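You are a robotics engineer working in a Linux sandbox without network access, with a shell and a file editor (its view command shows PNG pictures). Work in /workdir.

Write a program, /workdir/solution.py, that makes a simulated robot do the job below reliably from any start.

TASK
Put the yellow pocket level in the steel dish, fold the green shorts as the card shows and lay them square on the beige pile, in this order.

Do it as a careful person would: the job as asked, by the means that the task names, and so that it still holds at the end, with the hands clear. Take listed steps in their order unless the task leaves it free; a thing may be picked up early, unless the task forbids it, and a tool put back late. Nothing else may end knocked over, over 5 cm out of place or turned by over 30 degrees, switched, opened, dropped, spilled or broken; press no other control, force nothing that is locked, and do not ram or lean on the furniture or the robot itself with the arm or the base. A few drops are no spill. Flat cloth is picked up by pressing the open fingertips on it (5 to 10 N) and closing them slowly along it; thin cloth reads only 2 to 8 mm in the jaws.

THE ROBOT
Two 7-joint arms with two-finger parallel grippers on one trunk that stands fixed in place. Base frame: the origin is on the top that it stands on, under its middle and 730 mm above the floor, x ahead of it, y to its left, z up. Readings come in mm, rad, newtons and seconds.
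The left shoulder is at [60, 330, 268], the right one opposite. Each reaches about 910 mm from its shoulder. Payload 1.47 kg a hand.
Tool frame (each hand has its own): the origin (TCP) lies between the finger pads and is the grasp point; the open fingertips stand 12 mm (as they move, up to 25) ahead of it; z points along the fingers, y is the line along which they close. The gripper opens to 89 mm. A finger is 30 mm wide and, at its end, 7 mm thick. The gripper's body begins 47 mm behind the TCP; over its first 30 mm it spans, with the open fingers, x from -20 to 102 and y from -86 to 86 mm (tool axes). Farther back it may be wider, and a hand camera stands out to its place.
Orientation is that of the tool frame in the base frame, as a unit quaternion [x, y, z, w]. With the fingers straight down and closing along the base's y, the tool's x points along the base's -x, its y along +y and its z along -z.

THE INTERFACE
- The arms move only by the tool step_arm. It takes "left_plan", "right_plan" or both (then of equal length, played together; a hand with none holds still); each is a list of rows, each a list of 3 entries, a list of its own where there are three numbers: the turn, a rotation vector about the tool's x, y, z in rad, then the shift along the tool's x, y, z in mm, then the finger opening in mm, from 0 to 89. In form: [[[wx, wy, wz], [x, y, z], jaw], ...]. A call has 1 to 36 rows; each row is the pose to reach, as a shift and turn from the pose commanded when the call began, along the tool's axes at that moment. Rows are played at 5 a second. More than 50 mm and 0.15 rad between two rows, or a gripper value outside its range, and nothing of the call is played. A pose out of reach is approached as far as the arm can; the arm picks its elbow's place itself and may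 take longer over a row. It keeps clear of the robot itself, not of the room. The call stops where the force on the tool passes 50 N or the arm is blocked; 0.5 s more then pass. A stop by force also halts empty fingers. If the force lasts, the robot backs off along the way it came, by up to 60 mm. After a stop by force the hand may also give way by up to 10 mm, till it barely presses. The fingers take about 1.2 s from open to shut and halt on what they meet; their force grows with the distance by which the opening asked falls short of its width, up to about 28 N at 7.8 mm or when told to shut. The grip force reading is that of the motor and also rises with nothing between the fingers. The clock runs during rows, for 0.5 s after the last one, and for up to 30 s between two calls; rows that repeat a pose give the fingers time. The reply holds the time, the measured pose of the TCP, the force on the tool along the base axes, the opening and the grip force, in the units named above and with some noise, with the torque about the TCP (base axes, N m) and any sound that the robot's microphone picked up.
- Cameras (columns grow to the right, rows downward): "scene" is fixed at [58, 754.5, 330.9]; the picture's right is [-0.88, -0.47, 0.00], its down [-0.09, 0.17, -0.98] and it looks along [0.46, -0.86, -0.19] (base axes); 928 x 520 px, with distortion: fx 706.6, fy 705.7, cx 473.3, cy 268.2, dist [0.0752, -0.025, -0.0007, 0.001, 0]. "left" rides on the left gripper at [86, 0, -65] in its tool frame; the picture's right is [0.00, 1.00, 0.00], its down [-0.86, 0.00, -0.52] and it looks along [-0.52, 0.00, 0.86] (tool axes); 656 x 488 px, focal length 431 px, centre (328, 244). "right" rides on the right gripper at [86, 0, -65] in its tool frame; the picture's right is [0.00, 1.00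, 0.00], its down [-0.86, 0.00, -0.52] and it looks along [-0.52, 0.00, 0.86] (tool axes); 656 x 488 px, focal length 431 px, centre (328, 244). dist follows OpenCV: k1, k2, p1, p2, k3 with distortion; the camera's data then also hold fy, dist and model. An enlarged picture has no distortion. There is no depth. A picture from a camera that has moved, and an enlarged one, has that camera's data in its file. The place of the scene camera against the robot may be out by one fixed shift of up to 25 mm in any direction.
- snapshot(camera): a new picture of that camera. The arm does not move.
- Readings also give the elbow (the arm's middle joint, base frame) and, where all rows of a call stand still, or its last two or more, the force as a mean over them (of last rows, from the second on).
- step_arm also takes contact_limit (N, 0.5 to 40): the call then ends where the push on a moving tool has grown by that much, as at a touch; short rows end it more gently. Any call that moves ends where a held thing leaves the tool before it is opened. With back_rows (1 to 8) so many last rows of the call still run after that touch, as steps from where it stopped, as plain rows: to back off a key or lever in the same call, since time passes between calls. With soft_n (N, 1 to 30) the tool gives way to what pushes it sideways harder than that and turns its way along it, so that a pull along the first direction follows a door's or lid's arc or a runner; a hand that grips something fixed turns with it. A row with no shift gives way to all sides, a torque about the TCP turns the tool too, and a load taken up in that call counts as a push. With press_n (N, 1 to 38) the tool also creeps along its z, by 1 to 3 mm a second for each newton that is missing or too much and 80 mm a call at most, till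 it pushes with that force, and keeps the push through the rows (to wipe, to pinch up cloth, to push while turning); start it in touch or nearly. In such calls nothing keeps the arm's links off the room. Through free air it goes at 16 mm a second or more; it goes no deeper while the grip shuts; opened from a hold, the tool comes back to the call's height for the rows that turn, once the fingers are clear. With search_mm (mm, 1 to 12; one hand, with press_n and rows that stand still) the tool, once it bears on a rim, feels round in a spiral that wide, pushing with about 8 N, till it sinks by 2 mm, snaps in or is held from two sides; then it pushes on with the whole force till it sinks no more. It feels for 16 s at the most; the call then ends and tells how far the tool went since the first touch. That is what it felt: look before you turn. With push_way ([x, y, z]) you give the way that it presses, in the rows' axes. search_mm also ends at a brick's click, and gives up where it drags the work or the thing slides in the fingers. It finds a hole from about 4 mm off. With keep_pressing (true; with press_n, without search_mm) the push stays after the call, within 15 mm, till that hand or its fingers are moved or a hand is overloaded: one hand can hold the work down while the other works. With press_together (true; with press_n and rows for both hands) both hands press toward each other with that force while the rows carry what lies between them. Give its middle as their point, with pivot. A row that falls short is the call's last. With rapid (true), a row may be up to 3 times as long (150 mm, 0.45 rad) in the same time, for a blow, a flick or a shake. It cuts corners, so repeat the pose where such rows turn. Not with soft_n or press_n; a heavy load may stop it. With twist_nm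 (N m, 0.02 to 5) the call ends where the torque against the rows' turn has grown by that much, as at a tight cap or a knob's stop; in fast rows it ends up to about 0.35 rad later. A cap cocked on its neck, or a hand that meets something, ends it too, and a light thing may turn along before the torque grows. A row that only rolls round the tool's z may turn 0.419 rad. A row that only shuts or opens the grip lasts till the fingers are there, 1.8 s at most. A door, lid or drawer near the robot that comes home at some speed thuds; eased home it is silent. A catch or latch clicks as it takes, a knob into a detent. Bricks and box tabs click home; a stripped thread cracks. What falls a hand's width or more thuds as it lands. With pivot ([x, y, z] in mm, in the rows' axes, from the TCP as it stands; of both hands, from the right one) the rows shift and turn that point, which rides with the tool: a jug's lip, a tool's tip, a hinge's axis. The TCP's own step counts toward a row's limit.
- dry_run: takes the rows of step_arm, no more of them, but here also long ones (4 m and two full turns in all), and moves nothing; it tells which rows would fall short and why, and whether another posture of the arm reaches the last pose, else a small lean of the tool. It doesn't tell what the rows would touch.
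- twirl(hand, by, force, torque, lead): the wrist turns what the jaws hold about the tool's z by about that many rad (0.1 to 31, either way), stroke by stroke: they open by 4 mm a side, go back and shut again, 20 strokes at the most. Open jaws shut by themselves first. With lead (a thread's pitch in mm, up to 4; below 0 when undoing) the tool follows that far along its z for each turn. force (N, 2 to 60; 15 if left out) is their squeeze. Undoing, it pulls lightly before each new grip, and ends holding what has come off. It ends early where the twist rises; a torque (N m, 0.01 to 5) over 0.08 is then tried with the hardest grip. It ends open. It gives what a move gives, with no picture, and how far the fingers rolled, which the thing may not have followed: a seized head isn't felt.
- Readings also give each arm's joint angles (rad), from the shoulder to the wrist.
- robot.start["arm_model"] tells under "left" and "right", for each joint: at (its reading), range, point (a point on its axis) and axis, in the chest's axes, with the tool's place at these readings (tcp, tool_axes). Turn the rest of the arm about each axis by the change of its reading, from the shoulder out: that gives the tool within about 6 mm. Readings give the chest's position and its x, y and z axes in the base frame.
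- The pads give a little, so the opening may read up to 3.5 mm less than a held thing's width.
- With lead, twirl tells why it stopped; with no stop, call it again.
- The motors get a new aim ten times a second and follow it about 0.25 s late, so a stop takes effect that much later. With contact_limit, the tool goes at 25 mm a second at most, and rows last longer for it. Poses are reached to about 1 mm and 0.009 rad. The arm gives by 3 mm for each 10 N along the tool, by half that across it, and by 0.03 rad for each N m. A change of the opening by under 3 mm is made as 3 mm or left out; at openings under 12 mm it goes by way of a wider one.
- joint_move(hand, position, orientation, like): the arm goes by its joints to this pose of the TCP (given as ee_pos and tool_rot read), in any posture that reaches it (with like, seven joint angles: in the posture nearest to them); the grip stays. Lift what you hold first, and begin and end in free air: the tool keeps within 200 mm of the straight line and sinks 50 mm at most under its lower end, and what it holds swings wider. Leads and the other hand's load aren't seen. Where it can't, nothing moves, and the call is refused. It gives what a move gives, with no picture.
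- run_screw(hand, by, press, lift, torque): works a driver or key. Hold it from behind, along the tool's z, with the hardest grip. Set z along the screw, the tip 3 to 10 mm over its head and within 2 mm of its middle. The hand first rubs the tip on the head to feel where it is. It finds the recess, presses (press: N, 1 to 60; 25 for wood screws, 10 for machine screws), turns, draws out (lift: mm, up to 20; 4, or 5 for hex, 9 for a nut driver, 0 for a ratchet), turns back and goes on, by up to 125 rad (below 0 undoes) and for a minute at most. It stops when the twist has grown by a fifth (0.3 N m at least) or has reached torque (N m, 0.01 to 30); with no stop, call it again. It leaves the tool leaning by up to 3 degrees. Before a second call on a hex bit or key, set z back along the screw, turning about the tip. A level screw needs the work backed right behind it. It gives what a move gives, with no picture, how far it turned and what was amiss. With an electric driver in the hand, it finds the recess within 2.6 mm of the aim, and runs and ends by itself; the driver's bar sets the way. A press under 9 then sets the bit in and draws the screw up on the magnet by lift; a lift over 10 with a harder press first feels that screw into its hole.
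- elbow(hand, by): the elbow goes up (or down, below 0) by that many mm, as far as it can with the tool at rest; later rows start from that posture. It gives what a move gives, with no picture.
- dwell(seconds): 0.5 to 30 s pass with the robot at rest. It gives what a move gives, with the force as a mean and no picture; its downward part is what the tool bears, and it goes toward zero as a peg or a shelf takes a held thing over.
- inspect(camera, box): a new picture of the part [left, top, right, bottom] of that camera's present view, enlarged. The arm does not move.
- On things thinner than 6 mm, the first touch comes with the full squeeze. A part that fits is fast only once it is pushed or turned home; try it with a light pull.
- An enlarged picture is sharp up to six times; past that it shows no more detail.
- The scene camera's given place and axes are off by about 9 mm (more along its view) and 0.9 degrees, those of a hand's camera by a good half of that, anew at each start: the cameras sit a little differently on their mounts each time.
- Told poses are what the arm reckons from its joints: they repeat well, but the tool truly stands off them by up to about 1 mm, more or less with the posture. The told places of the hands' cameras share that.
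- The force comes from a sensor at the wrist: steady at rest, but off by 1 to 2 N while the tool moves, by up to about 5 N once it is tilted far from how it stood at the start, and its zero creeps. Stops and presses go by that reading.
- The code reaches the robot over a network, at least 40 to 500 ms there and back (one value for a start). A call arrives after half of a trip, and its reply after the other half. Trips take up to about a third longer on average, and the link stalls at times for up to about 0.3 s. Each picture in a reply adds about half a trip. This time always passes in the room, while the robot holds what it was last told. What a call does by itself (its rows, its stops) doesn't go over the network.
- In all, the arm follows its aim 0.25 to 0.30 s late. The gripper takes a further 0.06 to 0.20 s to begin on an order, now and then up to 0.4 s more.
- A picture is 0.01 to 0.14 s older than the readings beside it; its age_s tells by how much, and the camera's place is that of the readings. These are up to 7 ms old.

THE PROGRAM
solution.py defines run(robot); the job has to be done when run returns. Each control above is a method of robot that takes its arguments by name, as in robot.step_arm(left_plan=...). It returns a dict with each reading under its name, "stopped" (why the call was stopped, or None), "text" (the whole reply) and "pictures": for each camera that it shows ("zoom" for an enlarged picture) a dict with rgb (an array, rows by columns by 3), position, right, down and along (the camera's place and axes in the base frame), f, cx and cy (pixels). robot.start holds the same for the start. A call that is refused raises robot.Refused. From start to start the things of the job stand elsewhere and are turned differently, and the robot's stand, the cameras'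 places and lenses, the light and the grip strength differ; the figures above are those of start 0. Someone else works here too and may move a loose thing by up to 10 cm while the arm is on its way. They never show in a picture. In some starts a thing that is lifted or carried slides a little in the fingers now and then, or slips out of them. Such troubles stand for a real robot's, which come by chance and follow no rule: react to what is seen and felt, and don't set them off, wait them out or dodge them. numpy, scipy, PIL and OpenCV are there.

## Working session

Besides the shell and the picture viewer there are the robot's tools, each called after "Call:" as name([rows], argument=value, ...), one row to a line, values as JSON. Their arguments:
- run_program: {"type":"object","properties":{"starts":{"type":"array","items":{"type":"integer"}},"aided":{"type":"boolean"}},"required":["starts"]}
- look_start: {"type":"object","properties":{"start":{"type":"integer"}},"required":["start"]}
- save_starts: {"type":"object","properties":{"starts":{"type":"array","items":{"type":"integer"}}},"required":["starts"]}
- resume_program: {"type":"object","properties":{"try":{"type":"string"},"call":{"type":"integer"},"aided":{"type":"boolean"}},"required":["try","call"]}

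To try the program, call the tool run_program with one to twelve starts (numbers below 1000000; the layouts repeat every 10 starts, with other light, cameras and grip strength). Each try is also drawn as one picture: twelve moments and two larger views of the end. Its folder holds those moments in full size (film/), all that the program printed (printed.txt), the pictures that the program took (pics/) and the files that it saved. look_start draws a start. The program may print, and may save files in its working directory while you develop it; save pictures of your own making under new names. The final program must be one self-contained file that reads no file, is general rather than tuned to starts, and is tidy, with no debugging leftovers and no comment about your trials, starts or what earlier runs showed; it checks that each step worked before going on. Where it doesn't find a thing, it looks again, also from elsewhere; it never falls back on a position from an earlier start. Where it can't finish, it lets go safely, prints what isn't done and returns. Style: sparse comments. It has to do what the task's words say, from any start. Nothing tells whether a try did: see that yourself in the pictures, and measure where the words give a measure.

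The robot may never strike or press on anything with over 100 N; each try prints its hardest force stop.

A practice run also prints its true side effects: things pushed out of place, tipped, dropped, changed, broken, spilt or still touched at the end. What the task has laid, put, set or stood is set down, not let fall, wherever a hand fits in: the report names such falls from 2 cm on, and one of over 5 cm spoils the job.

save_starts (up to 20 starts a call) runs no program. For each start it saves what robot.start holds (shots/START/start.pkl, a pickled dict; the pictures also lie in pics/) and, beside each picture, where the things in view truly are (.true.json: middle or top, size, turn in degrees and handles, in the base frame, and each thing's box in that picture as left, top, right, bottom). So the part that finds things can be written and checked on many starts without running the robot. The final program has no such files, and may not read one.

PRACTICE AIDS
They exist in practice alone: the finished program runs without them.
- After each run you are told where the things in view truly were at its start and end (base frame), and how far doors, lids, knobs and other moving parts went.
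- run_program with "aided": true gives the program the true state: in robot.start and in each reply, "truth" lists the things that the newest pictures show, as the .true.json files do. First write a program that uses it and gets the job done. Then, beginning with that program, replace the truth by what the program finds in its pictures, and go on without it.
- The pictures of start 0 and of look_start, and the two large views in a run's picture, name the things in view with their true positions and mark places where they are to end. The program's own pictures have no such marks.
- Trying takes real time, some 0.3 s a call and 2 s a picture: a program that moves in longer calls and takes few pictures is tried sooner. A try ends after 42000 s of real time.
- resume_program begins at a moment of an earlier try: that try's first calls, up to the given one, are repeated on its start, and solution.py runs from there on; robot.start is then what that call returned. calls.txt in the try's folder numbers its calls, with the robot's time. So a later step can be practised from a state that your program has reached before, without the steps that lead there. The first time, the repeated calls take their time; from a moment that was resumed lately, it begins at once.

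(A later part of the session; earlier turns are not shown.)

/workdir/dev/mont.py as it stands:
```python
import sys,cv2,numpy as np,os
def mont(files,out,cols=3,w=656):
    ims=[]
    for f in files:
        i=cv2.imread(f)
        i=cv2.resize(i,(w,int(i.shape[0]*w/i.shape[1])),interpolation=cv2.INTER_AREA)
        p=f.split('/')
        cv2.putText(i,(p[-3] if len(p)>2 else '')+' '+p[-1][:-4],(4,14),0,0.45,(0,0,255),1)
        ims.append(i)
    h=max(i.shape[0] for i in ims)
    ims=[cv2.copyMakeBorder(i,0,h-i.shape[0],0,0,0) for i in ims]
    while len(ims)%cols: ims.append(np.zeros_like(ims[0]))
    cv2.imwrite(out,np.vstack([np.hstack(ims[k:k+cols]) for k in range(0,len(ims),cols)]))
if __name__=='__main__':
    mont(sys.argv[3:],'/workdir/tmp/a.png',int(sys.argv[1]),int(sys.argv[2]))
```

View /workdir/tmp/a.png

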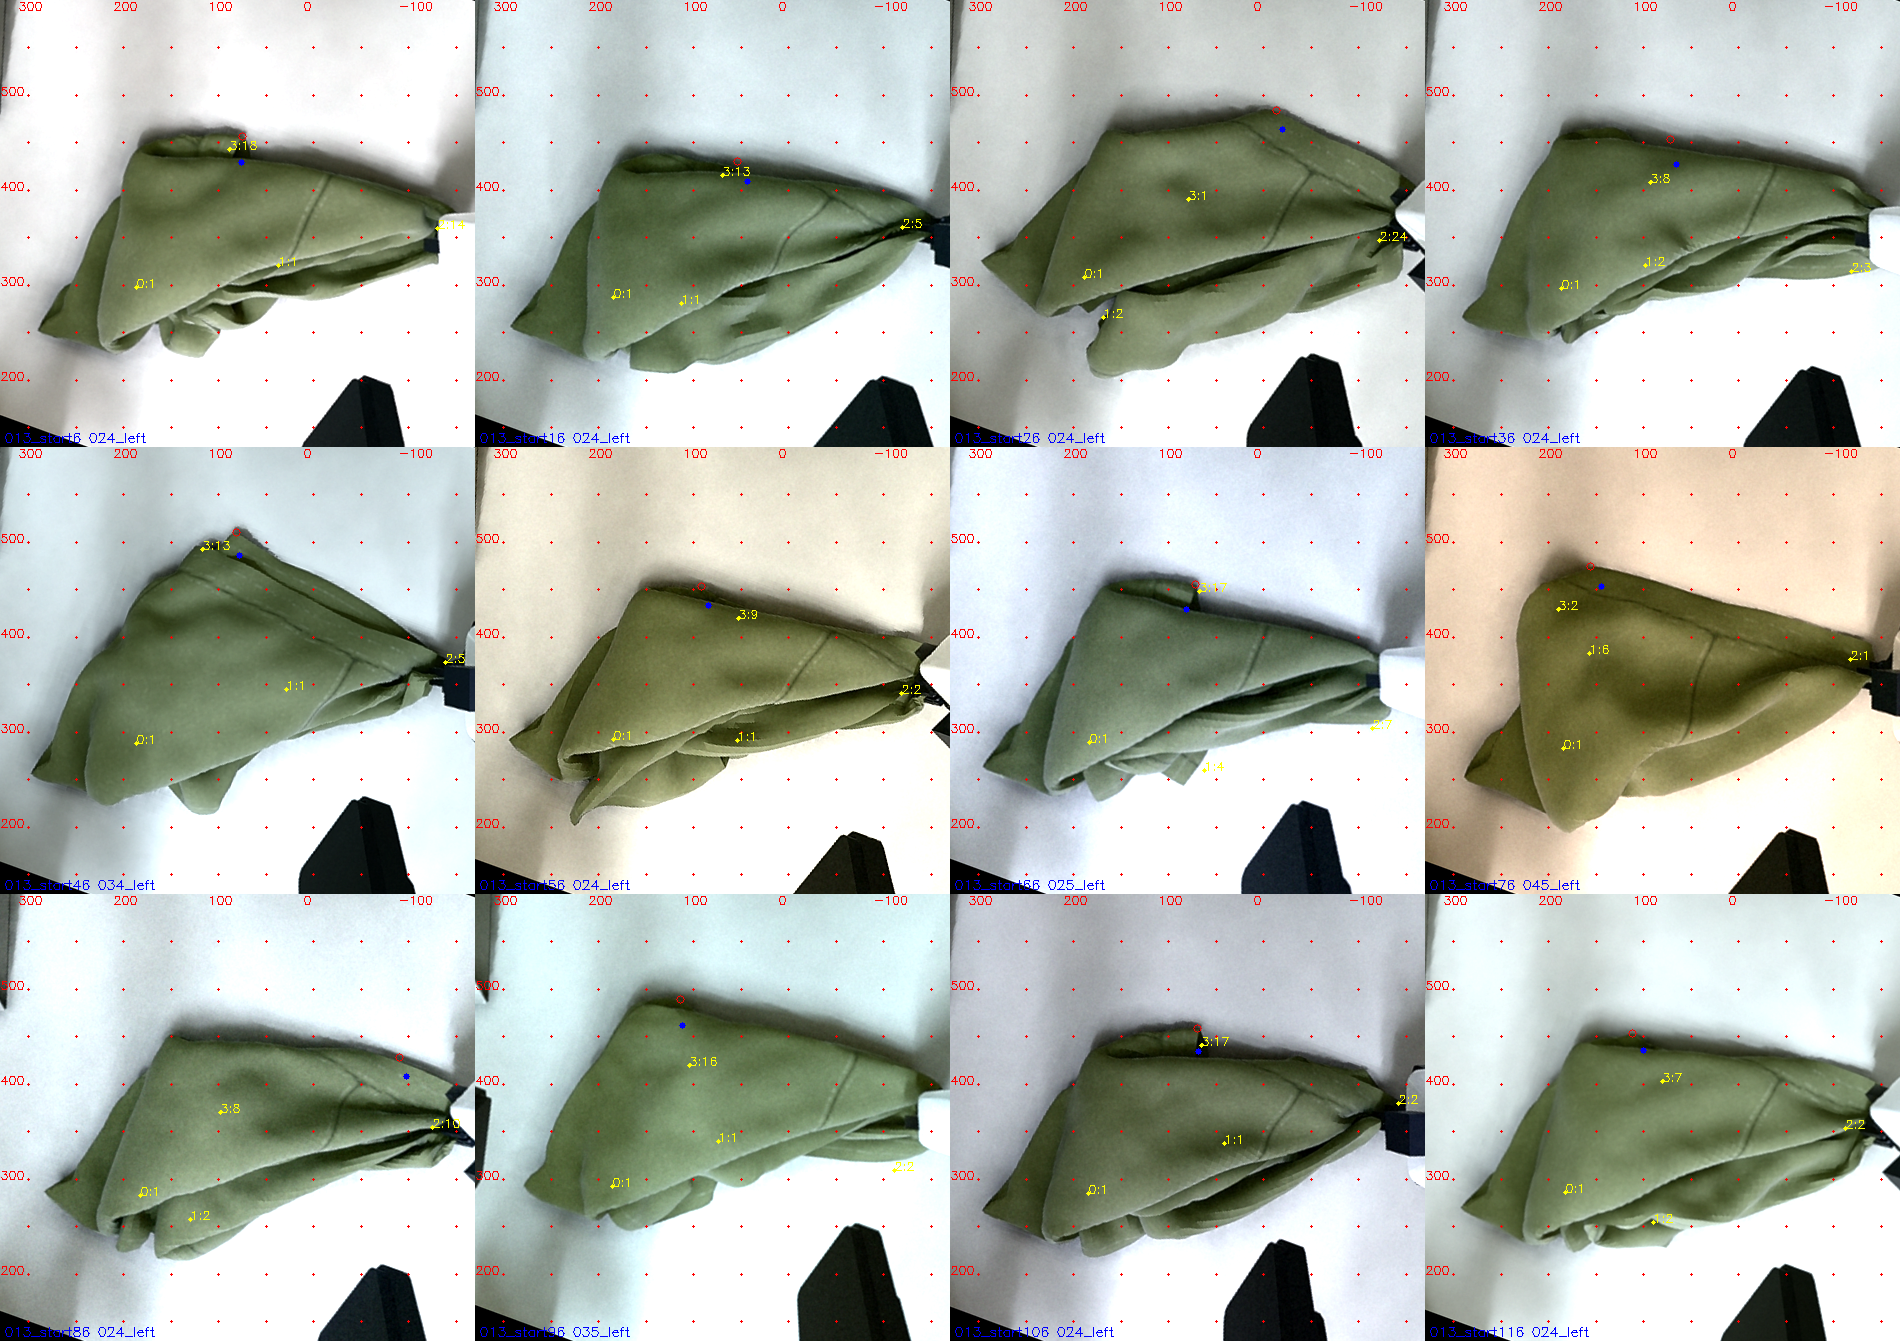

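```bash
cd /workdir/runs; ls 013_start76/pics | grep png | tr '\n' ' '; python3 ../dev/mont.py 4 480 ./013_start76/./C.png ./013_start76/./E.png ./013_start36/./C.png ./013_start36/./E.png ./013_start56/./C.png ./013_start56/./E.png ./013_start96/./C.png ./013_start106/./C.png $(ls 013_start76/pics/*scene.png | tail -n 5 | head -4)
```

```text
000_left.png 000_right.png 000_scene.png 004_right.png 011_right.png 014_right.png 021_right.png 024_right.png 031_right.png 034_right.png 036_right.png 045_left.png 047_left.png 055_scene.png 056_left.png 063_left.png 075_scene.png 076_right.png 082_left.png 092_scene.png 093_left.png 098_scene.png 099_right.png 105_left.png 106_scene.png 
```

View /workdir/tmp/a.png

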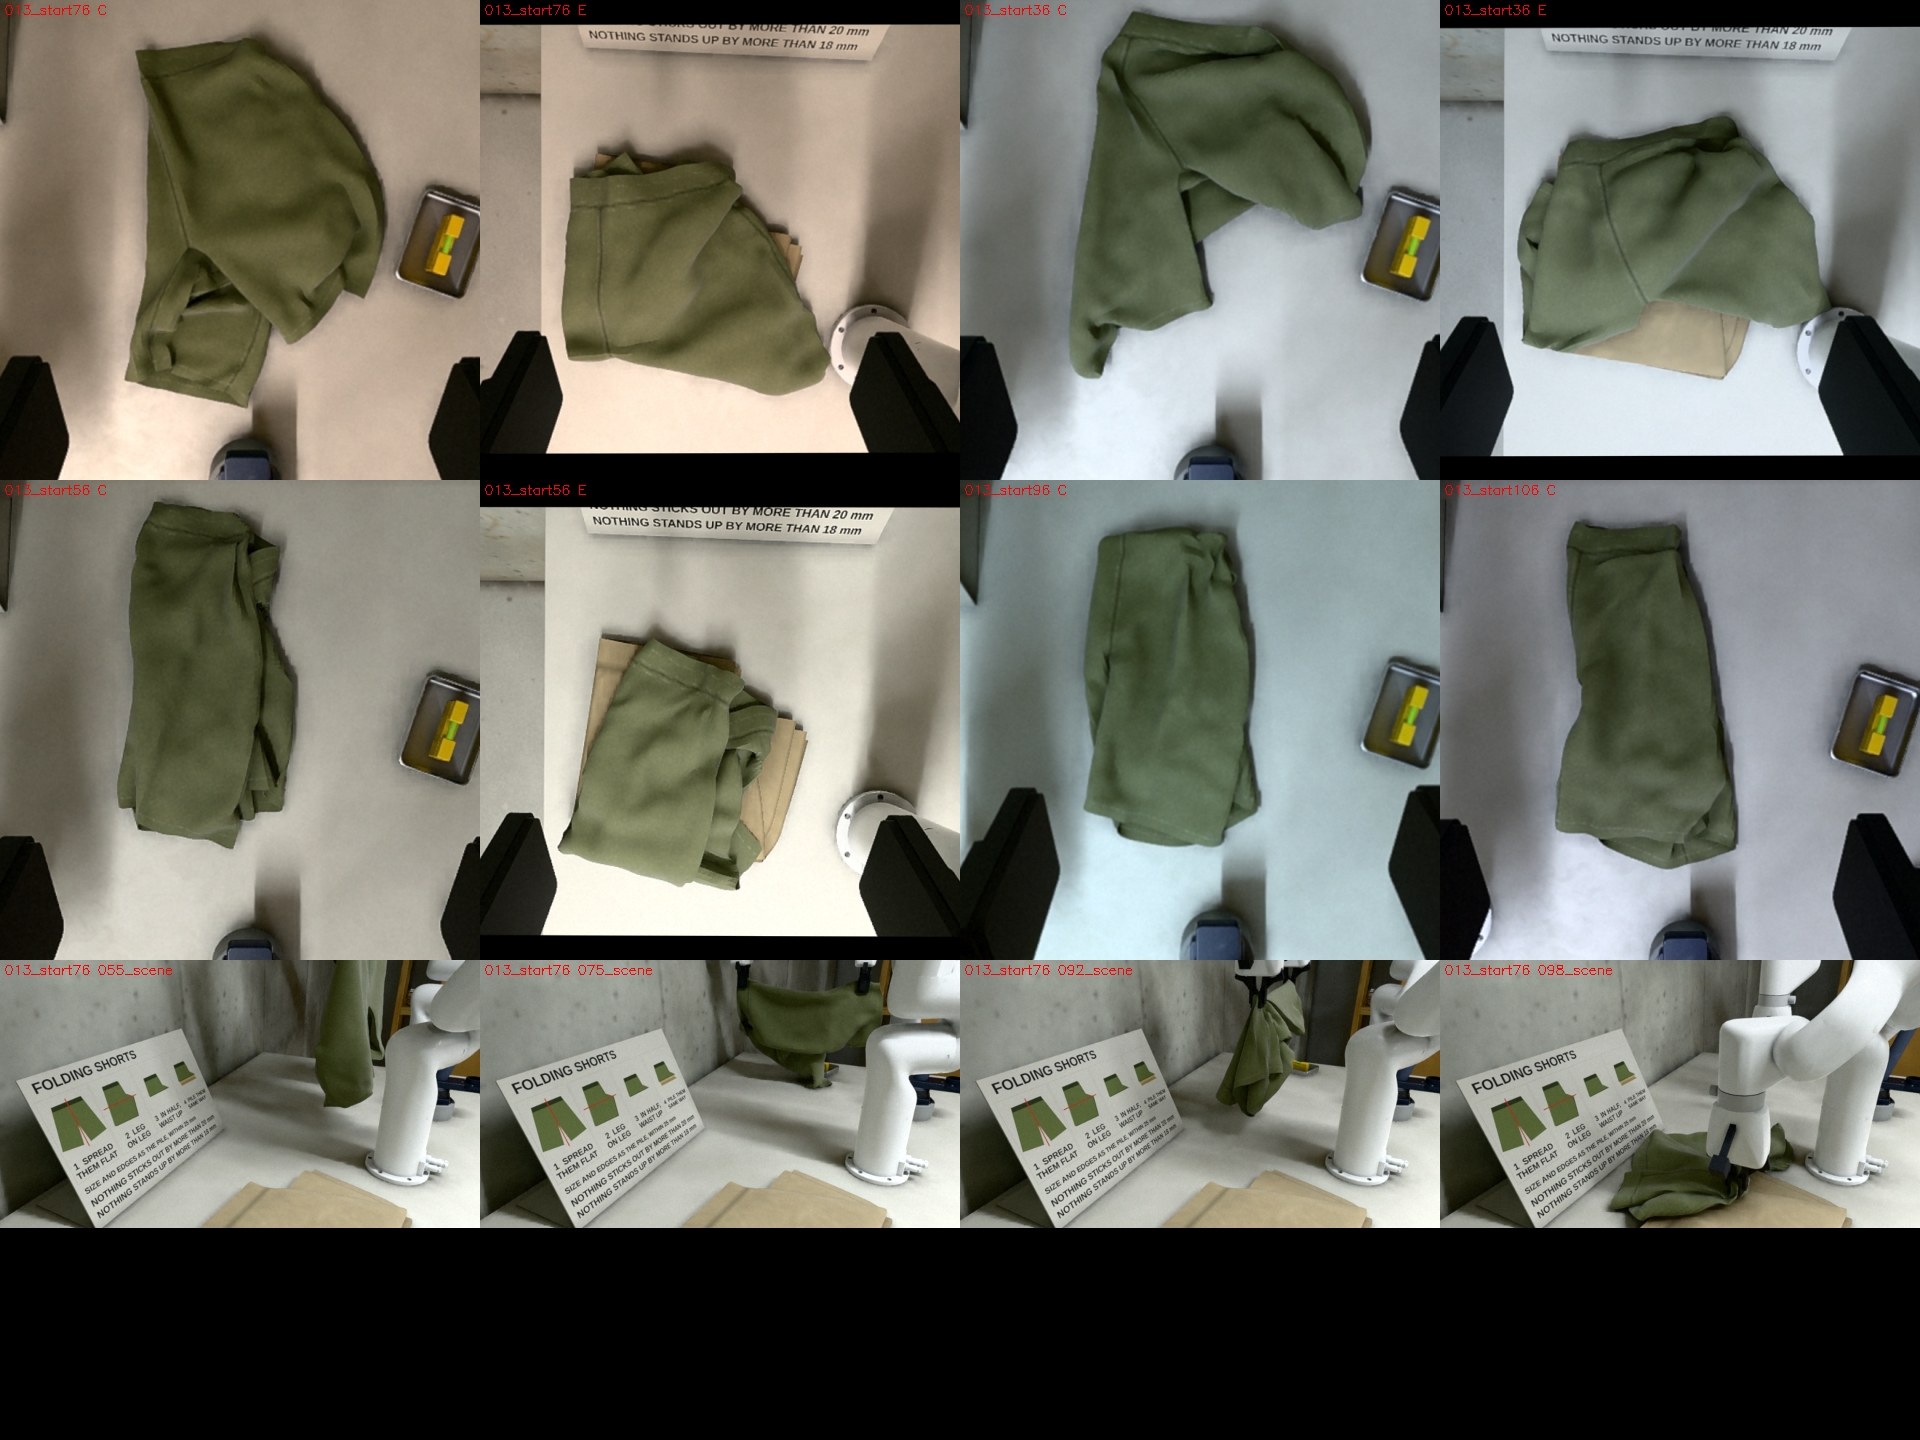

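```bash
cd /workdir; ls; ls dev; wc -l dev/*.py; cat dev/base2.py
```

```text
__pycache__
dev
pics
runs
shots
solution.py
start0
tmp
base0.py
base1.py
base2.py
col.py
devlib.py
e1.py
e2.py
e3.py
e4.py
e5.py
e6.py
e7.py
last_e5_solution.py
model.py
mont.py
ortho.py
v1.py
variants.py
vis0.py
  208 dev/base0.py
  216 dev/base1.py
  255 dev/base2.py
   20 dev/col.py
   55 dev/devlib.py
   18 dev/e1.py
   25 dev/e2.py
   41 dev/e3.py
   58 dev/e4.py
  131 dev/e5.py
   15 dev/e6.py
  182 dev/e7.py
  443 dev/last_e5_solution.py
    1 dev/model.py
   15 dev/mont.py
   23 dev/ortho.py
   15 dev/v1.py
    4 dev/variants.py
   36 dev/vis0.py
 1761 total
import time, pickle
import cv2
import numpy as np
from scipy.optimize import least_squares
from scipy.spatial.transform import Rotation as Rot

np.set_printoptions(precision=1, suppress=True, linewidth=200)
HANDS = ("left", "right")
OTHER = {"left": "right", "right": "left"}
SIDE = {"left": 1.0, "right": -1.0}
CAMERA_AT = np.array([86.0, 0.0, -65.0])
CAMERA_TILT = 31.15


def turn(axis, deg):
    return Rot.from_euler(axis, deg, degrees=True).as_matrix()


def tool(heading, tilt=0.0, roll=0.0):
    """Fingers down with the camera on the `heading` side; `tilt` swings the fingertips toward that side."""
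    return turn("z", heading) @ np.diag([1.0, -1.0, -1.0]) @ turn("y", tilt) @ turn("x", roll)


def swung(R, toward, deg):
    """R with the fingertips swung toward a level direction."""
    d = unit(toward)
    return Rot.from_rotvec(np.radians(deg) * np.array([d[1], -d[0], 0.0])).as_matrix() @ R


def wrap(deg):
    return (deg + 180.0) % 360.0 - 180.0


def unit(v):
    v = np.asarray(v, float)
    return v / (np.linalg.norm(v) + 1e-12)


def angle(v):
    return float(np.degrees(np.arctan2(v[1], v[0])))


def way(deg):
    return np.array([np.cos(np.radians(deg)), np.sin(np.radians(deg))])


def at(xy, z):
    return np.array([xy[0], xy[1], z], float)


class Chain:
    def __init__(self, start, hand):
        m = start["arm_model"][hand]
        chest = np.array(start["chest position"], float)
        self.side = SIDE[hand]
        self.q0 = np.array(m["at"])
        self.range = np.array(m["range"])
        self.points = np.array(m["point"]) + chest
        self.axes = np.array([unit(a) for a in m["axis"]])
        self.tcp = np.array(m["tcp"]) + chest
        self.frame = Rot.from_matrix(np.array(m["tool_axes"]).T).as_matrix()
        self.shoulder = self.points[0]

    def forward(self, q):
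        R, t = np.eye(3), np.zeros(3)
        turns = Rot.from_rotvec(self.axes * (q - self.q0)[:, None]).as_matrix()
        for Rj, p in zip(turns, self.points):
            t = t + R @ (p - Rj @ p)
            R = R @ Rj
        return R @ self.tcp + t, R @ self.frame

    def bearing(self, p):
        return angle(np.asarray(p)[:2] - self.shoulder[:2])

    def posture(self, p, R):
        """An elbow-up posture for a pose, and by how many mm it misses."""
        bearing = self.bearing(p - 200 * R[:, 2])
        level = Rot.align_vectors([[0, 0, -1.0]], [R[:, 2]])[0].as_matrix() @ R
        spin = wrap(angle(level[:, 0]) - bearing)
        rest = np.array([-self.side * np.radians(bearing), 0.0, 0.0, 1.2, 0.0, 1.2, self.side * np.radians(spin)])
        lo, hi = self.range[:, 0] + 0.06, self.range[:, 1] - 0.06
        rest = np.clip(rest, lo + 0.01, hi - 0.01)
        pull = np.array([0.5, 0.02, 1.0, 0.02, 0.1, 0.02, 0.05])

        def miss(q):
            tp, tR = self.forward(q)
            return np.r_[tp - p, 300 * Rot.from_matrix(tR.T @ R).as_rotvec(), pull * (q - rest)]

        fit = least_squares(miss, rest, bounds=(lo, hi), max_nfev=60)
        return fit.x, float(np.linalg.norm(fit.fun[:6]))


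class View:
    def __init__(self, pic):
        self.rgb = np.asarray(pic["rgb"])
        self.pos = np.array(pic["position"], float)
        self.R = np.array([pic["right"], pic["down"], pic["along"]], float)
        self.f, self.c = float(pic["f"]), np.array([pic["cx"], pic["cy"]], float) - 0.5

    def pixel(self, pts):
        q = (np.asarray(pts, float) - self.pos) @ self.R.T
        return q[..., :2] / np.maximum(q[..., 2:], 1e-3) * self.f + self.c

    def ray(self, px):
        d = (np.asarray(px, float) - self.c) / self.f
        return np.concatenate([d, np.ones_like(d[..., :1])], -1) @ self.R

    def on_level(self, px, z=0.0):
        d = self.ray(px)
        return self.pos + d * (z - self.pos[2]) / d[..., 2:]


class Arms:
    FAR, NEAR = 632.0, 128.0

    def __init__(self, robot):
        self.robot = robot
        self.last = robot.start
        self.chain = {h: Chain(robot.start if "arm_model" in robot.start else MODEL, h) for h in HANDS}
        self.jaw = {h: float(np.clip(self.last[h + "_finger_gap"], 0, 89)) for h in HANDS}
        for h in HANDS:
            if self.jaw[h] < 17: self.jaw[h] = 0
            if self.jaw[h] > 87: self.jaw[h] = 89
        self.cmd = {h: self.measured(h) for h in HANDS}
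        self.short = False

    def measured(self, h):
        return np.array(self.last[h + "_ee_pos"], float), Rot.from_quat(self.last[h + "_tool_rot"]).as_matrix()

    def pos(self, h):
        return self.cmd[h][0].copy()

    def rot(self, h):
        return self.cmd[h][1]

    def gap(self, h):
        return self.last[h + "_finger_gap"]

    def force(self, h):
        return np.array(self.last[h + "_force"], float)

    def excess(self, h, p, R):
        """By how much the wrist would be too far from (above 0) or too near to (below 0) the shoulder."""
        z = R[:, 2]
        d = p - 247 * z - self.chain[h].shoulder
        along = d @ z
        far = np.hypot(along, np.linalg.norm(d - along * z) - 76) - self.FAR
        near = np.hypot(d[0], d[1]) - 76 * abs(z[2]) - self.NEAR + max(0.0, 0.15 * d[2])
        return far if far > 0 else min(near, 0.0)

    def lean(self, h, p, R):
        """The orientation nearest to R with which the arm reaches p."""
        sign = np.sign(self.excess(h, p, R))
        if sign == 0:
            return R
        out = p[:2] - self.chain[h].shoulder[:2]
        lo, hi = 0.0, 50.0
        for _ in range(8):
            mid = (lo + hi) / 2
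            lo, hi = (mid, hi) if sign * self.excess(h, p, swung(R, out, sign * mid)) > 0 else (lo, mid)
        return swung(R, out, sign * hi)

    def rows(self, h, poses):
        p0, R0 = self.cmd[h]
        return [[Rot.from_matrix(R0.T @ R).as_rotvec().tolist(), (R0.T @ (p - p0)).tolist(), float(j)] for p, R, j in poses]

    def play(self, plans, **kw):
        n = max(len(v) for v in plans.values())
        for i in range(0, n, 36):
            self.last = self.robot.step_arm(**{h + "_plan": self.rows(h, v[i:i + 36]) for h, v in plans.items()}, **kw)
            self.short = "out of reach" in self.last["text"]
            for h, v in plans.items():
                p, R, self.jaw[h] = v[i:i + 36][-1]
                self.cmd[h] = self.measured(h) if self.short or self.last["stopped"] or "press_n" in kw else (np.array(p, float), R)
            for l in self.last["text"].split("\n"):
                if "reach" in l or "sound" in l: print("   !!", l.replace("out of reach, approached as far as the arm can", "").replace("(1 is at the shoulder)", ""))
            if self.last["stopped"]:
                print("   stopped:", self.last["stopped"])
            if self.last["stopped"] or self.short:
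                return False
        return True

    def path(self, goals, step=48.0, swing=0.14, hold=0):
        """Rows through a list of goals, each hand -> (position, rotation, jaw), where None keeps what is."""
        hands = sorted({h for g in goals for h in g})
        cur = {h: (*self.cmd[h], self.jaw[h]) for h in hands}
        out = {h: [] for h in hands}
        for goal in goals:
            nxt = {}
            for h in hands:
                g = (tuple(goal.get(h, ())) + (None,) * 3)[:3]
                p, R, j = (c if v is None else np.array(v, float) for c, v in zip(cur[h], g))
                nxt[h] = p, self.lean(h, p, R), j
            rv = {h: Rot.from_matrix(cur[h][1].T @ nxt[h][1]).as_rotvec() for h in hands}
            n = max(1, *(int(np.ceil(max(np.linalg.norm(nxt[h][0] - cur[h][0]) / step, np.linalg.norm(rv[h]) / swing))) for h in hands))
            while True:
                leg = {h: [] for h in hands}
                for h in hands:
                    for t in np.arange(1, n + 1) / n:
                        p = cur[h][0] + t * (nxt[h][0] - cur[h][0])
                        R = self.lean(h, p, cur[h][1] @ Rot.from_rotvec(t * rv[h]).as_matrix())
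                        leg[h].append((p, R, float(cur[h][2] + t * (nxt[h][2] - cur[h][2]))))
                worst = max(Rot.from_matrix(a[1].T @ b[1]).magnitude() for h in hands for a, b in zip([cur[h]] + leg[h], leg[h]))
                if worst <= swing * 1.04 or n > 80:
                    break
                n += 1 + n // 5
            for h in hands:
                out[h] += leg[h]
                cur[h] = leg[h][-1]
        return {h: v + [v[-1]] * hold for h, v in out.items()}

    def go(self, *goals, step=48.0, swing=0.14, hold=0, **kw):
        return self.play(self.path(goals, step, swing, hold), **kw)

    def to(self, h, p=None, R=None, jaw=None, **kw):
        return self.go({h: (p, R, jaw)}, **kw)

    def jump(self, h, p, R):
        p = np.array(p, float)
        R = self.lean(h, p, R)
        q, miss = self.chain[h].posture(p, R)
        if miss > 3: print("   jump miss", miss)
        try:
            self.last = self.robot.joint_move(hand=h, position=p.tolist(), orientation=Rot.from_matrix(R).as_quat().tolist(), like=q.tolist())
        except self.robot.Refused as e:
            print("   refused", e)
            return False
        self.cmd[h] = self.measured(h)
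        return True

    def look(self, cam):
        r = self.robot.snapshot(camera=cam)
        self.truth = r.get("truth")
        return View(r["pictures"][cam])

    def aim(self, eye, target, up=(0, 0, 1.0)):
        """Tool pose that puts the hand camera at eye, looking at target, on the `up` side of the hand."""
        along = unit(np.array(target, float) - eye)
        top = unit(np.array(up, float) - along * (along @ np.array(up, float)))
        R = np.array([top, np.cross(along, top), along]).T @ turn("y", CAMERA_TILT)
        return np.array(eye, float) - R @ CAMERA_AT, R

    def show(self, tag=""):
        print(tag, "t=%.1f real=%.0f" % (self.last["time_s"], time.time() - T0), *["| %s %s gap %.1f F %s" % (h[0], self.measured(h)[0].round().astype(int).tolist(), self.gap(h), self.force(h).round(1).tolist()) for h in HANDS])

    def joints(self):
        print("   q", self.last["left_joint angles"], self.last["right_joint angles"])


def thing(truth, name):
    for t in truth or []:
        if name in t["name"]:
            return t

T0 = time.time()
```

```bash
cd /workdir; cat dev/vis0.py dev/e7.py dev/ortho.py dev/mont.py dev/variants.py
```

```text
def chroma(rgb):
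    im = cv2.GaussianBlur(rgb.astype(np.float32), (0, 0), 1.0) + 6
    a, b, v = np.log(im[..., 0] / im[..., 1]), np.log(im[..., 2] / im[..., 1]), im.mean(-1)
    plain = (np.abs(a) < 0.25) & (np.abs(b) < 0.25) & (v < 250)
    plain &= v > np.percentile(v[plain], 60)
    return a - np.median(a[plain]), b - np.median(b[plain]), v / np.median(v[plain])


def green_of(view):
    a, b, v = chroma(view.rgb)
    return (-a - 0.4 * b > 0.1) & (a < -0.005) & (b < -0.09) & ((v > 0.2) | (b < -0.3))


def outline(view, z=6.0, near_to=None):
    m = cv2.morphologyEx(green_of(view).astype(np.uint8), cv2.MORPH_OPEN, np.ones((3, 3)))
    c = max(cv2.findContours(m, cv2.RETR_EXTERNAL, cv2.CHAIN_APPROX_NONE)[0], key=cv2.contourArea)[:, 0]
    P = view.on_level(c, z)[:, :2]
    s = np.r_[0, np.cumsum(np.linalg.norm(np.diff(np.vstack([P, P[:1]]), axis=0), axis=1))]
    t = np.arange(0, s[-1], 2.0)
    P = np.stack([np.interp(t, s, np.r_[P[:, k], P[0, k]]) for k in (0, 1)], 1)
    return P if cv2.contourArea(P.astype(np.float32), True) > 0 else P[::-1]


def bends(P, k=12):
    a, b = P - np.roll(P, k, 0), np.roll(P, -k, 0) - P
    return np.degrees(np.arctan2(a[:, 0] * b[:, 1] - a[:, 1] * b[:, 0], (a * b).sum(1)))


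def corner_near(P, q, toward, r=70):
    t = bends(P)
    i = int(np.argmax(np.where(np.linalg.norm(P - q, axis=1) < r, t, -999)))
    n = len(P)
    opts = [(unit(P[(i + s * 30) % n] - P[i]), s) for s in (1, -1)]
    d, s = max(opts, key=lambda o: o[0] @ unit(toward - P[i]))
    return P[i], d, s * np.array([-d[1], d[0]])
import builtins
_log = open("log.txt", "w")
def print(*a):
    builtins.print(*a, file=_log, flush=True)

GHOST = False

def tip(jaw):
    return 25 - 13 * (jaw / 89.0) ** 2

def tr(A, tag=""):
    g = thing(A.last.get("truth") or A.truth, "green")
    if g: print("   T", tag, "c", g["centre"], "own", g["own_corners"], "neck", g["neck"], "top", g["top_z"], "open", g["lies_open"])
    return g

def near(A, h, xy, heading, period=180):
    b = A.chain[h].bearing(xy)
    return b + (heading - b + period / 2) % period - period / 2

def level_aided(A, truth):
    lv, dish = thing(truth, "level"), thing(truth, "dish")
    d = np.array((dish.get("top") or dish["centre"])[:2])
    for _ in range(4):
        p = np.array(lv["centre"][:2])
        if np.linalg.norm(p - d) < 40: return
        A.jump("right", at(p, 150), tool(near(A, "right", p, lv["yaw"])))
        A.look("right"); lv = thing(A.truth, "level") or lv; p = np.array(lv["centre"][:2])
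        R = tool(near(A, "right", p, lv["yaw"]))
        A.go({"right": (at(p, 80), R, 60)}, {"right": (at(p, 29), R, 60)}, hold=1)
        A.to("right", jaw=0); A.show("level")
        R = tool(near(A, "right", d, dish["yaw"] + 90))
        ok = A.go({"right": (at(p, 64),)}, {"right": (at(d, 64), R)}, {"right": (at(d, 34),)}, step=30, hold=1)
        A.to("right", jaw=50); A.to("right", at(A.pos("right"), 200), jaw=60); A.show("level placed")
        A.look("right"); lv = thing(A.truth, "level") or lv

def pinch(A, grips, press=7, rows=6):
    """grips: hand -> (xy, heading, jaw). Hands are already above."""
    if GHOST:
        A.go({h: (at(xy, 120), tool(hd), 0) for h, (xy, hd, jaw) in grips.items()}); return
    A.go({h: (at(xy, tip(jaw) + 12), tool(hd), jaw) for h, (xy, hd, jaw) in grips.items()}, step=40); A.show("low")
    A.play({h: [(A.pos(h), A.rot(h), j) for j in [jaw] * 2 + list(np.linspace(jaw, 0, rows + 1)[1:]) + [0]] for h, (xy, hd, jaw) in grips.items()}, press_n=press); A.show("pinched")

def low(z):
    return max(z, 120) if GHOST else z

class Pair:
    def __init__(self, A, headings, axis=None):
        self.A = A
        d = A.pos("left")[:2] - A.pos("right")[:2]
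        self.span, self.axis = np.linalg.norm(d), angle(d)
        self.mid = (A.pos("left")[:2] + A.pos("right")[:2]) / 2
        self.delta = {h: headings[h] - (self.axis if axis is None else axis) for h in HANDS}

    def pose(self, mid, z, axis, toward=(1, 0), by=0):
        return {h: (at(np.array(mid) + SIDE[h] * self.span / 2 * way(axis), low(z)), swung(tool(axis + self.delta[h]), toward, by * (h == "right"))) for h in HANDS}

    def tauten(self, mid, z, axis, most, want=2.0):
        A = self.A
        for _ in range(5):
            t = (A.force("right") - A.force("left"))[:2] @ way(axis) / 2
            if t > want or self.span >= most or GHOST: break
            self.span = min(most, self.span + (18 if t < 1 else 7))
            A.go(self.pose(mid, z, axis)); A.show("span %d" % self.span)

def release(A, hands, jaw=40, up=120, back=(0, 0)):
    A.go(*[{h: (None, None, jaw) for h in hands}] * 3, {h: (A.pos(h) - 50 * A.rot(h)[:, 2],) for h in hands}, {h: (A.pos(h) + at(back, up), None, 89) for h in hands}); A.show("free")

def overview(A, xy, tag, z=660):
    A.jump("right", [260, -380, 380], tool(0))
    A.jump("left", *A.aim(at(xy, z), at(xy, 0), (1, 0, 0)))
    v = A.look("left"); tr(A, tag)
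    cv2.imwrite(tag + ".png", cv2.resize(rectified(v, xy, 0, 330, 1.0)[:, :, ::-1], None, fx=1, fy=1))
    return v

def rectified(view, centre, theta, half, mm, z=8.0, image=None):
    s = np.arange(half, -half, -mm)
    U, V = np.meshgrid(s, s, indexing="ij")
    P = np.array(centre[:2]) + U[..., None] * way(theta) + V[..., None] * way(theta + 90)
    px = view.pixel(np.dstack([P, np.full_like(U, z)])).astype(np.float32)
    return cv2.remap(view.rgb if image is None else image, px[..., 0], px[..., 1], cv2.INTER_LINEAR)

def cloth_points(view, centre):
    if GHOST: return np.mgrid[95:560:2, -150:270:2].reshape(2, -1).T.astype(float)
    m = rectified(view, centre, 0, 400, 2.0, image=green_of(view).astype(np.uint8) * 255) > 127
    n, lab, st, _ = cv2.connectedComponentsWithStats(cv2.morphologyEx(m.astype(np.uint8), cv2.MORPH_OPEN, np.ones((3, 3))))
    i, j = np.nonzero(lab == 1 + np.argmax(st[1:, 4]))
    return np.array(centre[:2]) + np.c_[400 - 2.0 * i, 400 - 2.0 * j]

def corner_grip(kind, T, u, v):
    s = np.sign(u[0] * v[1] - u[1] * v[0])
    if kind == 1: return T + 13 * u + 24 * v, (0 if s > 0 else 180), 50
    if kind == 2: return T + 16 * u + 18 * v, -90 * s, 64
    return T + 15 * u + 15 * v, -45 * s, 70

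def run(robot):
    A = Arms(robot)
    k = variant(robot)
    kind = 1 + k % 3
    cjaw, cpress, croll = [(85, 7, 0), (60, 7, 35), (85, 10, 35), (60, 10, 0)][k // 3]
    djaw, dpress, inset = [(80, 10, 25), (50, 7, 20), (80, 7, 20), (50, 10, 28)][(k + k // 4) % 4]
    eh, eroll = [(75, 0), (75, 35), (105, 35)][(k + k // 3) % 3]
    print("variant", k, "kind", kind, "C", cjaw, cpress, croll, "D", djaw, dpress, inset, "E", eh, eroll)
    A.jump("left", [300, 400, 400], tool(0))
    if not GHOST: level_aided(A, robot.start["truth"])
    g = thing(robot.start["truth"], "green")
    A.jump("right", *A.aim(at(g["own_corners"][2][:2], 330), at(g["own_corners"][2][:2], 0), at(way(50), 0)))
    v = A.look("right"); g = tr(A) or g
    T, u, w = corner_near(outline(v, 10), np.array(g["own_corners"][2][:2]), np.array(g["neck"][:2]))
    p, d1, jaw = corner_grip(kind, T, u, w)
    print("W1", T, u * 100, p, d1)
    A.go({"right": (at(p, 150), tool(angle(u) + d1), jaw)}); A.look("right")
    pinch(A, {"right": (p, angle(u) + d1, jaw)}, rows=5)
    A.go({"right": (at(p, low(100)),)}, {"right": ([360, 150, 450], tool(d1))}); A.show("up")
    A.go(*[{"right": (q, tool(d1))} for q in ([360, 200, 330], [360, 0, 170], [360, -130, low(50)])]); A.show("laid")
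    A.jump("left", *A.aim(np.array([400, 130, 520.]), [400, 130, 0], at(way(-20), 0)))
    v = A.look("left"); g = tr(A)
    T, u, w = corner_near(outline(v, 8), np.array(g["own_corners"][3][:2]), A.pos("right")[:2])
    if GHOST: T, u, w = np.array([500, 70.]), way(-132), way(138)
    p, d2, jaw = corner_grip(kind, T, u, w)
    print("W2", T, u * 100, p, d2)
    A.go({"left": (at(p, 150), tool(angle(u) + d2), jaw)}); A.look("left")
    pinch(A, {"left": (p, angle(u) + d2, jaw)}, rows=5)
    B = Pair(A, {"right": 90 + d1, "left": -90 + d2}, 90)
    B.span, yc = 250, 60
    A.go({h: (A.pos(h) + [0, 0, 80],) for h in HANDS}, B.pose([250, yc], 530, 90), hold=1); A.show("hung")
    B.tauten([250, yc], 530, 90, 330)
    A.look("scene"); A.look("left"); tr(A)
    A.go(B.pose([130, yc], 525, 90), B.pose([130, yc], 520, 90), B.pose([130, yc], 510, 90), B.pose([505, yc], 80, 90), B.pose([548, yc], 34, 90)); A.show("spread")
    release(A, HANDS)
    v = overview(A, [330, yc], "B")

    P = cloth_points(v, [330, yc])
    top = np.percentile(P[:, 0], 98.5)
    band = P[np.abs(P[:, 0] - (top - 30)) < 6]
    wy = (band[:, 1].min() + band[:, 1].max()) / 2
    wx = P[np.abs(P[:, 1] - wy) < 25][:, 0].max()
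    band = P[np.abs(P[:, 0] - (wx - 330)) < 10]
    hy = (band[:, 1].min() + band[:, 1].max()) / 2
    hx = max(P[np.abs(P[:, 1] - hy - s * 50) < 15][:, 0].min() for s in (1, -1))
    ys = np.sort(P[(np.abs(P[:, 0] - hx - 30) < 3) & (np.abs(P[:, 1] - hy) < 70)][:, 1])
    if len(ys) > 2 and np.diff(ys).max() > 3:
        i = np.argmax(np.diff(ys)); hy = (ys[i] + ys[i + 1]) / 2
    a, b = np.array([wx - 25, wy]), np.array([hx + 32, hy])
    if GHOST: a, b = np.array([535., 60]), np.array([130., 60])
    print("C grips", a, b)
    A.jump("right", at(a, 160), tool(0)); A.jump("left", at(b, 160), tool(0))
    pinch(A, {"right": (a, 0, cjaw), "left": (b, 0, 85)}, press=cpress)
    C = Pair(A, {"right": 0, "left": 0})
    mx = 545 - C.span / 2
    A.go(C.pose(C.mid, 150, C.axis), C.pose([mx, -90], 345, 180), hold=1); A.show("hung C")
    C.tauten([mx, -90], 345, 180, C.span + 30, 2.5)
    A.look("scene"); A.look("right"); tr(A)
    A.go(C.pose([mx, -185], 335, 180), C.pose([mx, -185], 325, 180), C.pose([mx, 95], 75, 180, (0, -1), croll * 0.7), C.pose([mx, 140], 36, 180, (0, -1), croll)); A.show("laid C")
    release(A, HANDS)
    v = overview(A, [330, 10], "C")

    P = cloth_points(v, [330, 10])
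    top = np.percentile(P[:, 0], 99)
    band = P[np.abs(P[:, 0] - (top - 272)) < 15]
    a, b = np.array([top - 272, np.percentile(band[:, 1], 99) - inset]), np.array([top - 272, np.percentile(band[:, 1], 1) + inset + 4])
    if GHOST: a, b = np.array([290., 120]), np.array([290., -110])
    print("D grips", a, b)
    if a[1] - b[1] < 170: return
    A.jump("left", at(a, 160), tool(90)); A.jump("right", at(b, 160), tool(90))
    pinch(A, {"left": (a, 90, djaw), "right": (b, 90, djaw)}, press=dpress)
    D = Pair(A, {"right": 90, "left": 90})
    A.go(D.pose(D.mid, 150, 90), D.pose([330, 100], 345, 90), hold=1); A.show("hung D")
    D.tauten([330, 100], 345, 90, D.span + 25)
    A.look("scene"); A.look("left"); tr(A)
    end = np.array([215, 275 + D.span / 2])
    A.go(D.pose(end + [255, 0], 345, 90), D.pose(end + [255, 0], 335, 90), D.pose(end + [40, 0], 110, 90), D.pose(end, 72, 90)); A.show("laid D")
    A.to("right", at(A.pos("right"), low(42)))
    release(A, ["right"], back=(60, -150))
    A.look("scene"); A.look("right"); tr(A)
    A.jump("right", [260, -380, 380], tool(0))
    F = np.array([182, 597]) - 125 * way(-8) + (152 - inset) * way(82)
    A.go({"left": (at(A.pos("left"), eh), tool(90))}, {"left": (at(F, eh), swung(tool(82), way(-8), eroll))}, {"left": (at(F, 68),)}, step=25); A.show("dragged")
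    release(A, ["left"])
    A.jump("left", *A.aim(np.array([220, 590, 560.]), [220, 590, 0], (1, 0, 0)))
    v = A.look("left"); tr(A, "E"); A.show()
    cv2.imwrite("E.png", rectified(v, [220, 560], 0, 330, 1.0, 40)[:, :, ::-1])
    A.look("scene")
import sys,json,cv2,numpy as np
def load(f):
    j=json.load(open(f[:-4]+'.json')); j['rgb']=cv2.imread(f)[:,:,::-1].copy(); return j
def ortho(f,x0,x1,y0,y1,z=5,s=1.0,grid=True,gain=1.0):
    j=load(f); R=np.array([j['right'],j['down'],j['along']]); 
    X,Y=np.meshgrid(np.arange(x1,x0,-1/s),np.arange(y1,y0,-1/s),indexing='ij')
    q=(np.stack([X,Y,np.full_like(X,z)],-1)-j['position'])@R.T
    u=q[...,0]/q[...,2]*j['f']+j['cx']-.5; v=q[...,1]/q[...,2]*j['f']+j['cy']-.5
    im=cv2.remap(j['rgb'][:,:,::-1].copy(),u.astype('f4'),v.astype('f4'),cv2.INTER_CUBIC)
    im=np.clip(im*gain,0,255).astype('u1')
    if grid:
        for x in range(int(np.ceil(x0/50)*50),int(x1),50):
            for y in range(int(np.ceil(y0/50)*50),int(y1),50):
                p=(int((y1-y)*s),int((x1-x)*s)); cv2.circle(im,p,1,(0,0,255),-1)
            if x%100==0: cv2.putText(im,str(x),(0,int((x1-x)*s)),0,0.4,(0,0,255),1)
        for y in range(int(np.ceil(y0/100)*100),int(y1),100): cv2.putText(im,str(y),(int((y1-y)*s)-10,10),0,0.4,(0,0,255),1)
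    p=f.split('/'); cv2.putText(im,p[-3]+' '+p[-1][:-4],(4,im.shape[0]-5),0,0.45,(255,0,0),1)
    return im
def grid(ims,cols):
    h=max(i.shape[0] for i in ims); w=max(i.shape[1] for i in ims)
    ims=[cv2.copyMakeBorder(i,0,h-i.shape[0],0,w-i.shape[1],0) for i in ims]
    while len(ims)%cols: ims.append(np.zeros_like(ims[0]))
    return np.vstack([np.hstack(ims[k:k+cols]) for k in range(0,len(ims),cols)])
import sys,cv2,numpy as np,os
def mont(files,out,cols=3,w=656):
    ims=[]
    for f in files:
        i=cv2.imread(f)
        i=cv2.resize(i,(w,int(i.shape[0]*w/i.shape[1])),interpolation=cv2.INTER_AREA)
        p=f.split('/')
        cv2.putText(i,(p[-3] if len(p)>2 else '')+' '+p[-1][:-4],(4,14),0,0.45,(0,0,255),1)
        ims.append(i)
    h=max(i.shape[0] for i in ims)
    ims=[cv2.copyMakeBorder(i,0,h-i.shape[0],0,0,0) for i in ims]
    while len(ims)%cols: ims.append(np.zeros_like(ims[0]))
    cv2.imwrite(out,np.vstack([np.hstack(ims[k:k+cols]) for k in range(0,len(ims),cols)]))
if __name__=='__main__':
    mont(sys.argv[3:],'/workdir/tmp/a.png',int(sys.argv[1]),int(sys.argv[2]))
VARIANT = {(366.7, -138.5, 328.6): 0, (373.2, -119.3, 308.5): 1, (369.6, -129.0, 351.6): 2, (424.3, -184.7, 308.6): 3, (373.1, -118.9, 361.2): 4, (379.3, -97.3, 331.0): 5, (369.0, -130.2, 304.6): 6, (362.2, -149.5, 343.1): 7, (428.8, -173.7, 256.4): 8, (431.4, -166.7, 281.4): 9, (373.7, -118.9, 358.3): 10, (426.4, -180.1, 278.6): 11}
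def variant(robot):
    p = np.array(robot.start['right_ee_pos'])
    return VARIANT[min(VARIANT, key=lambda k: np.linalg.norm(p - k))]
```

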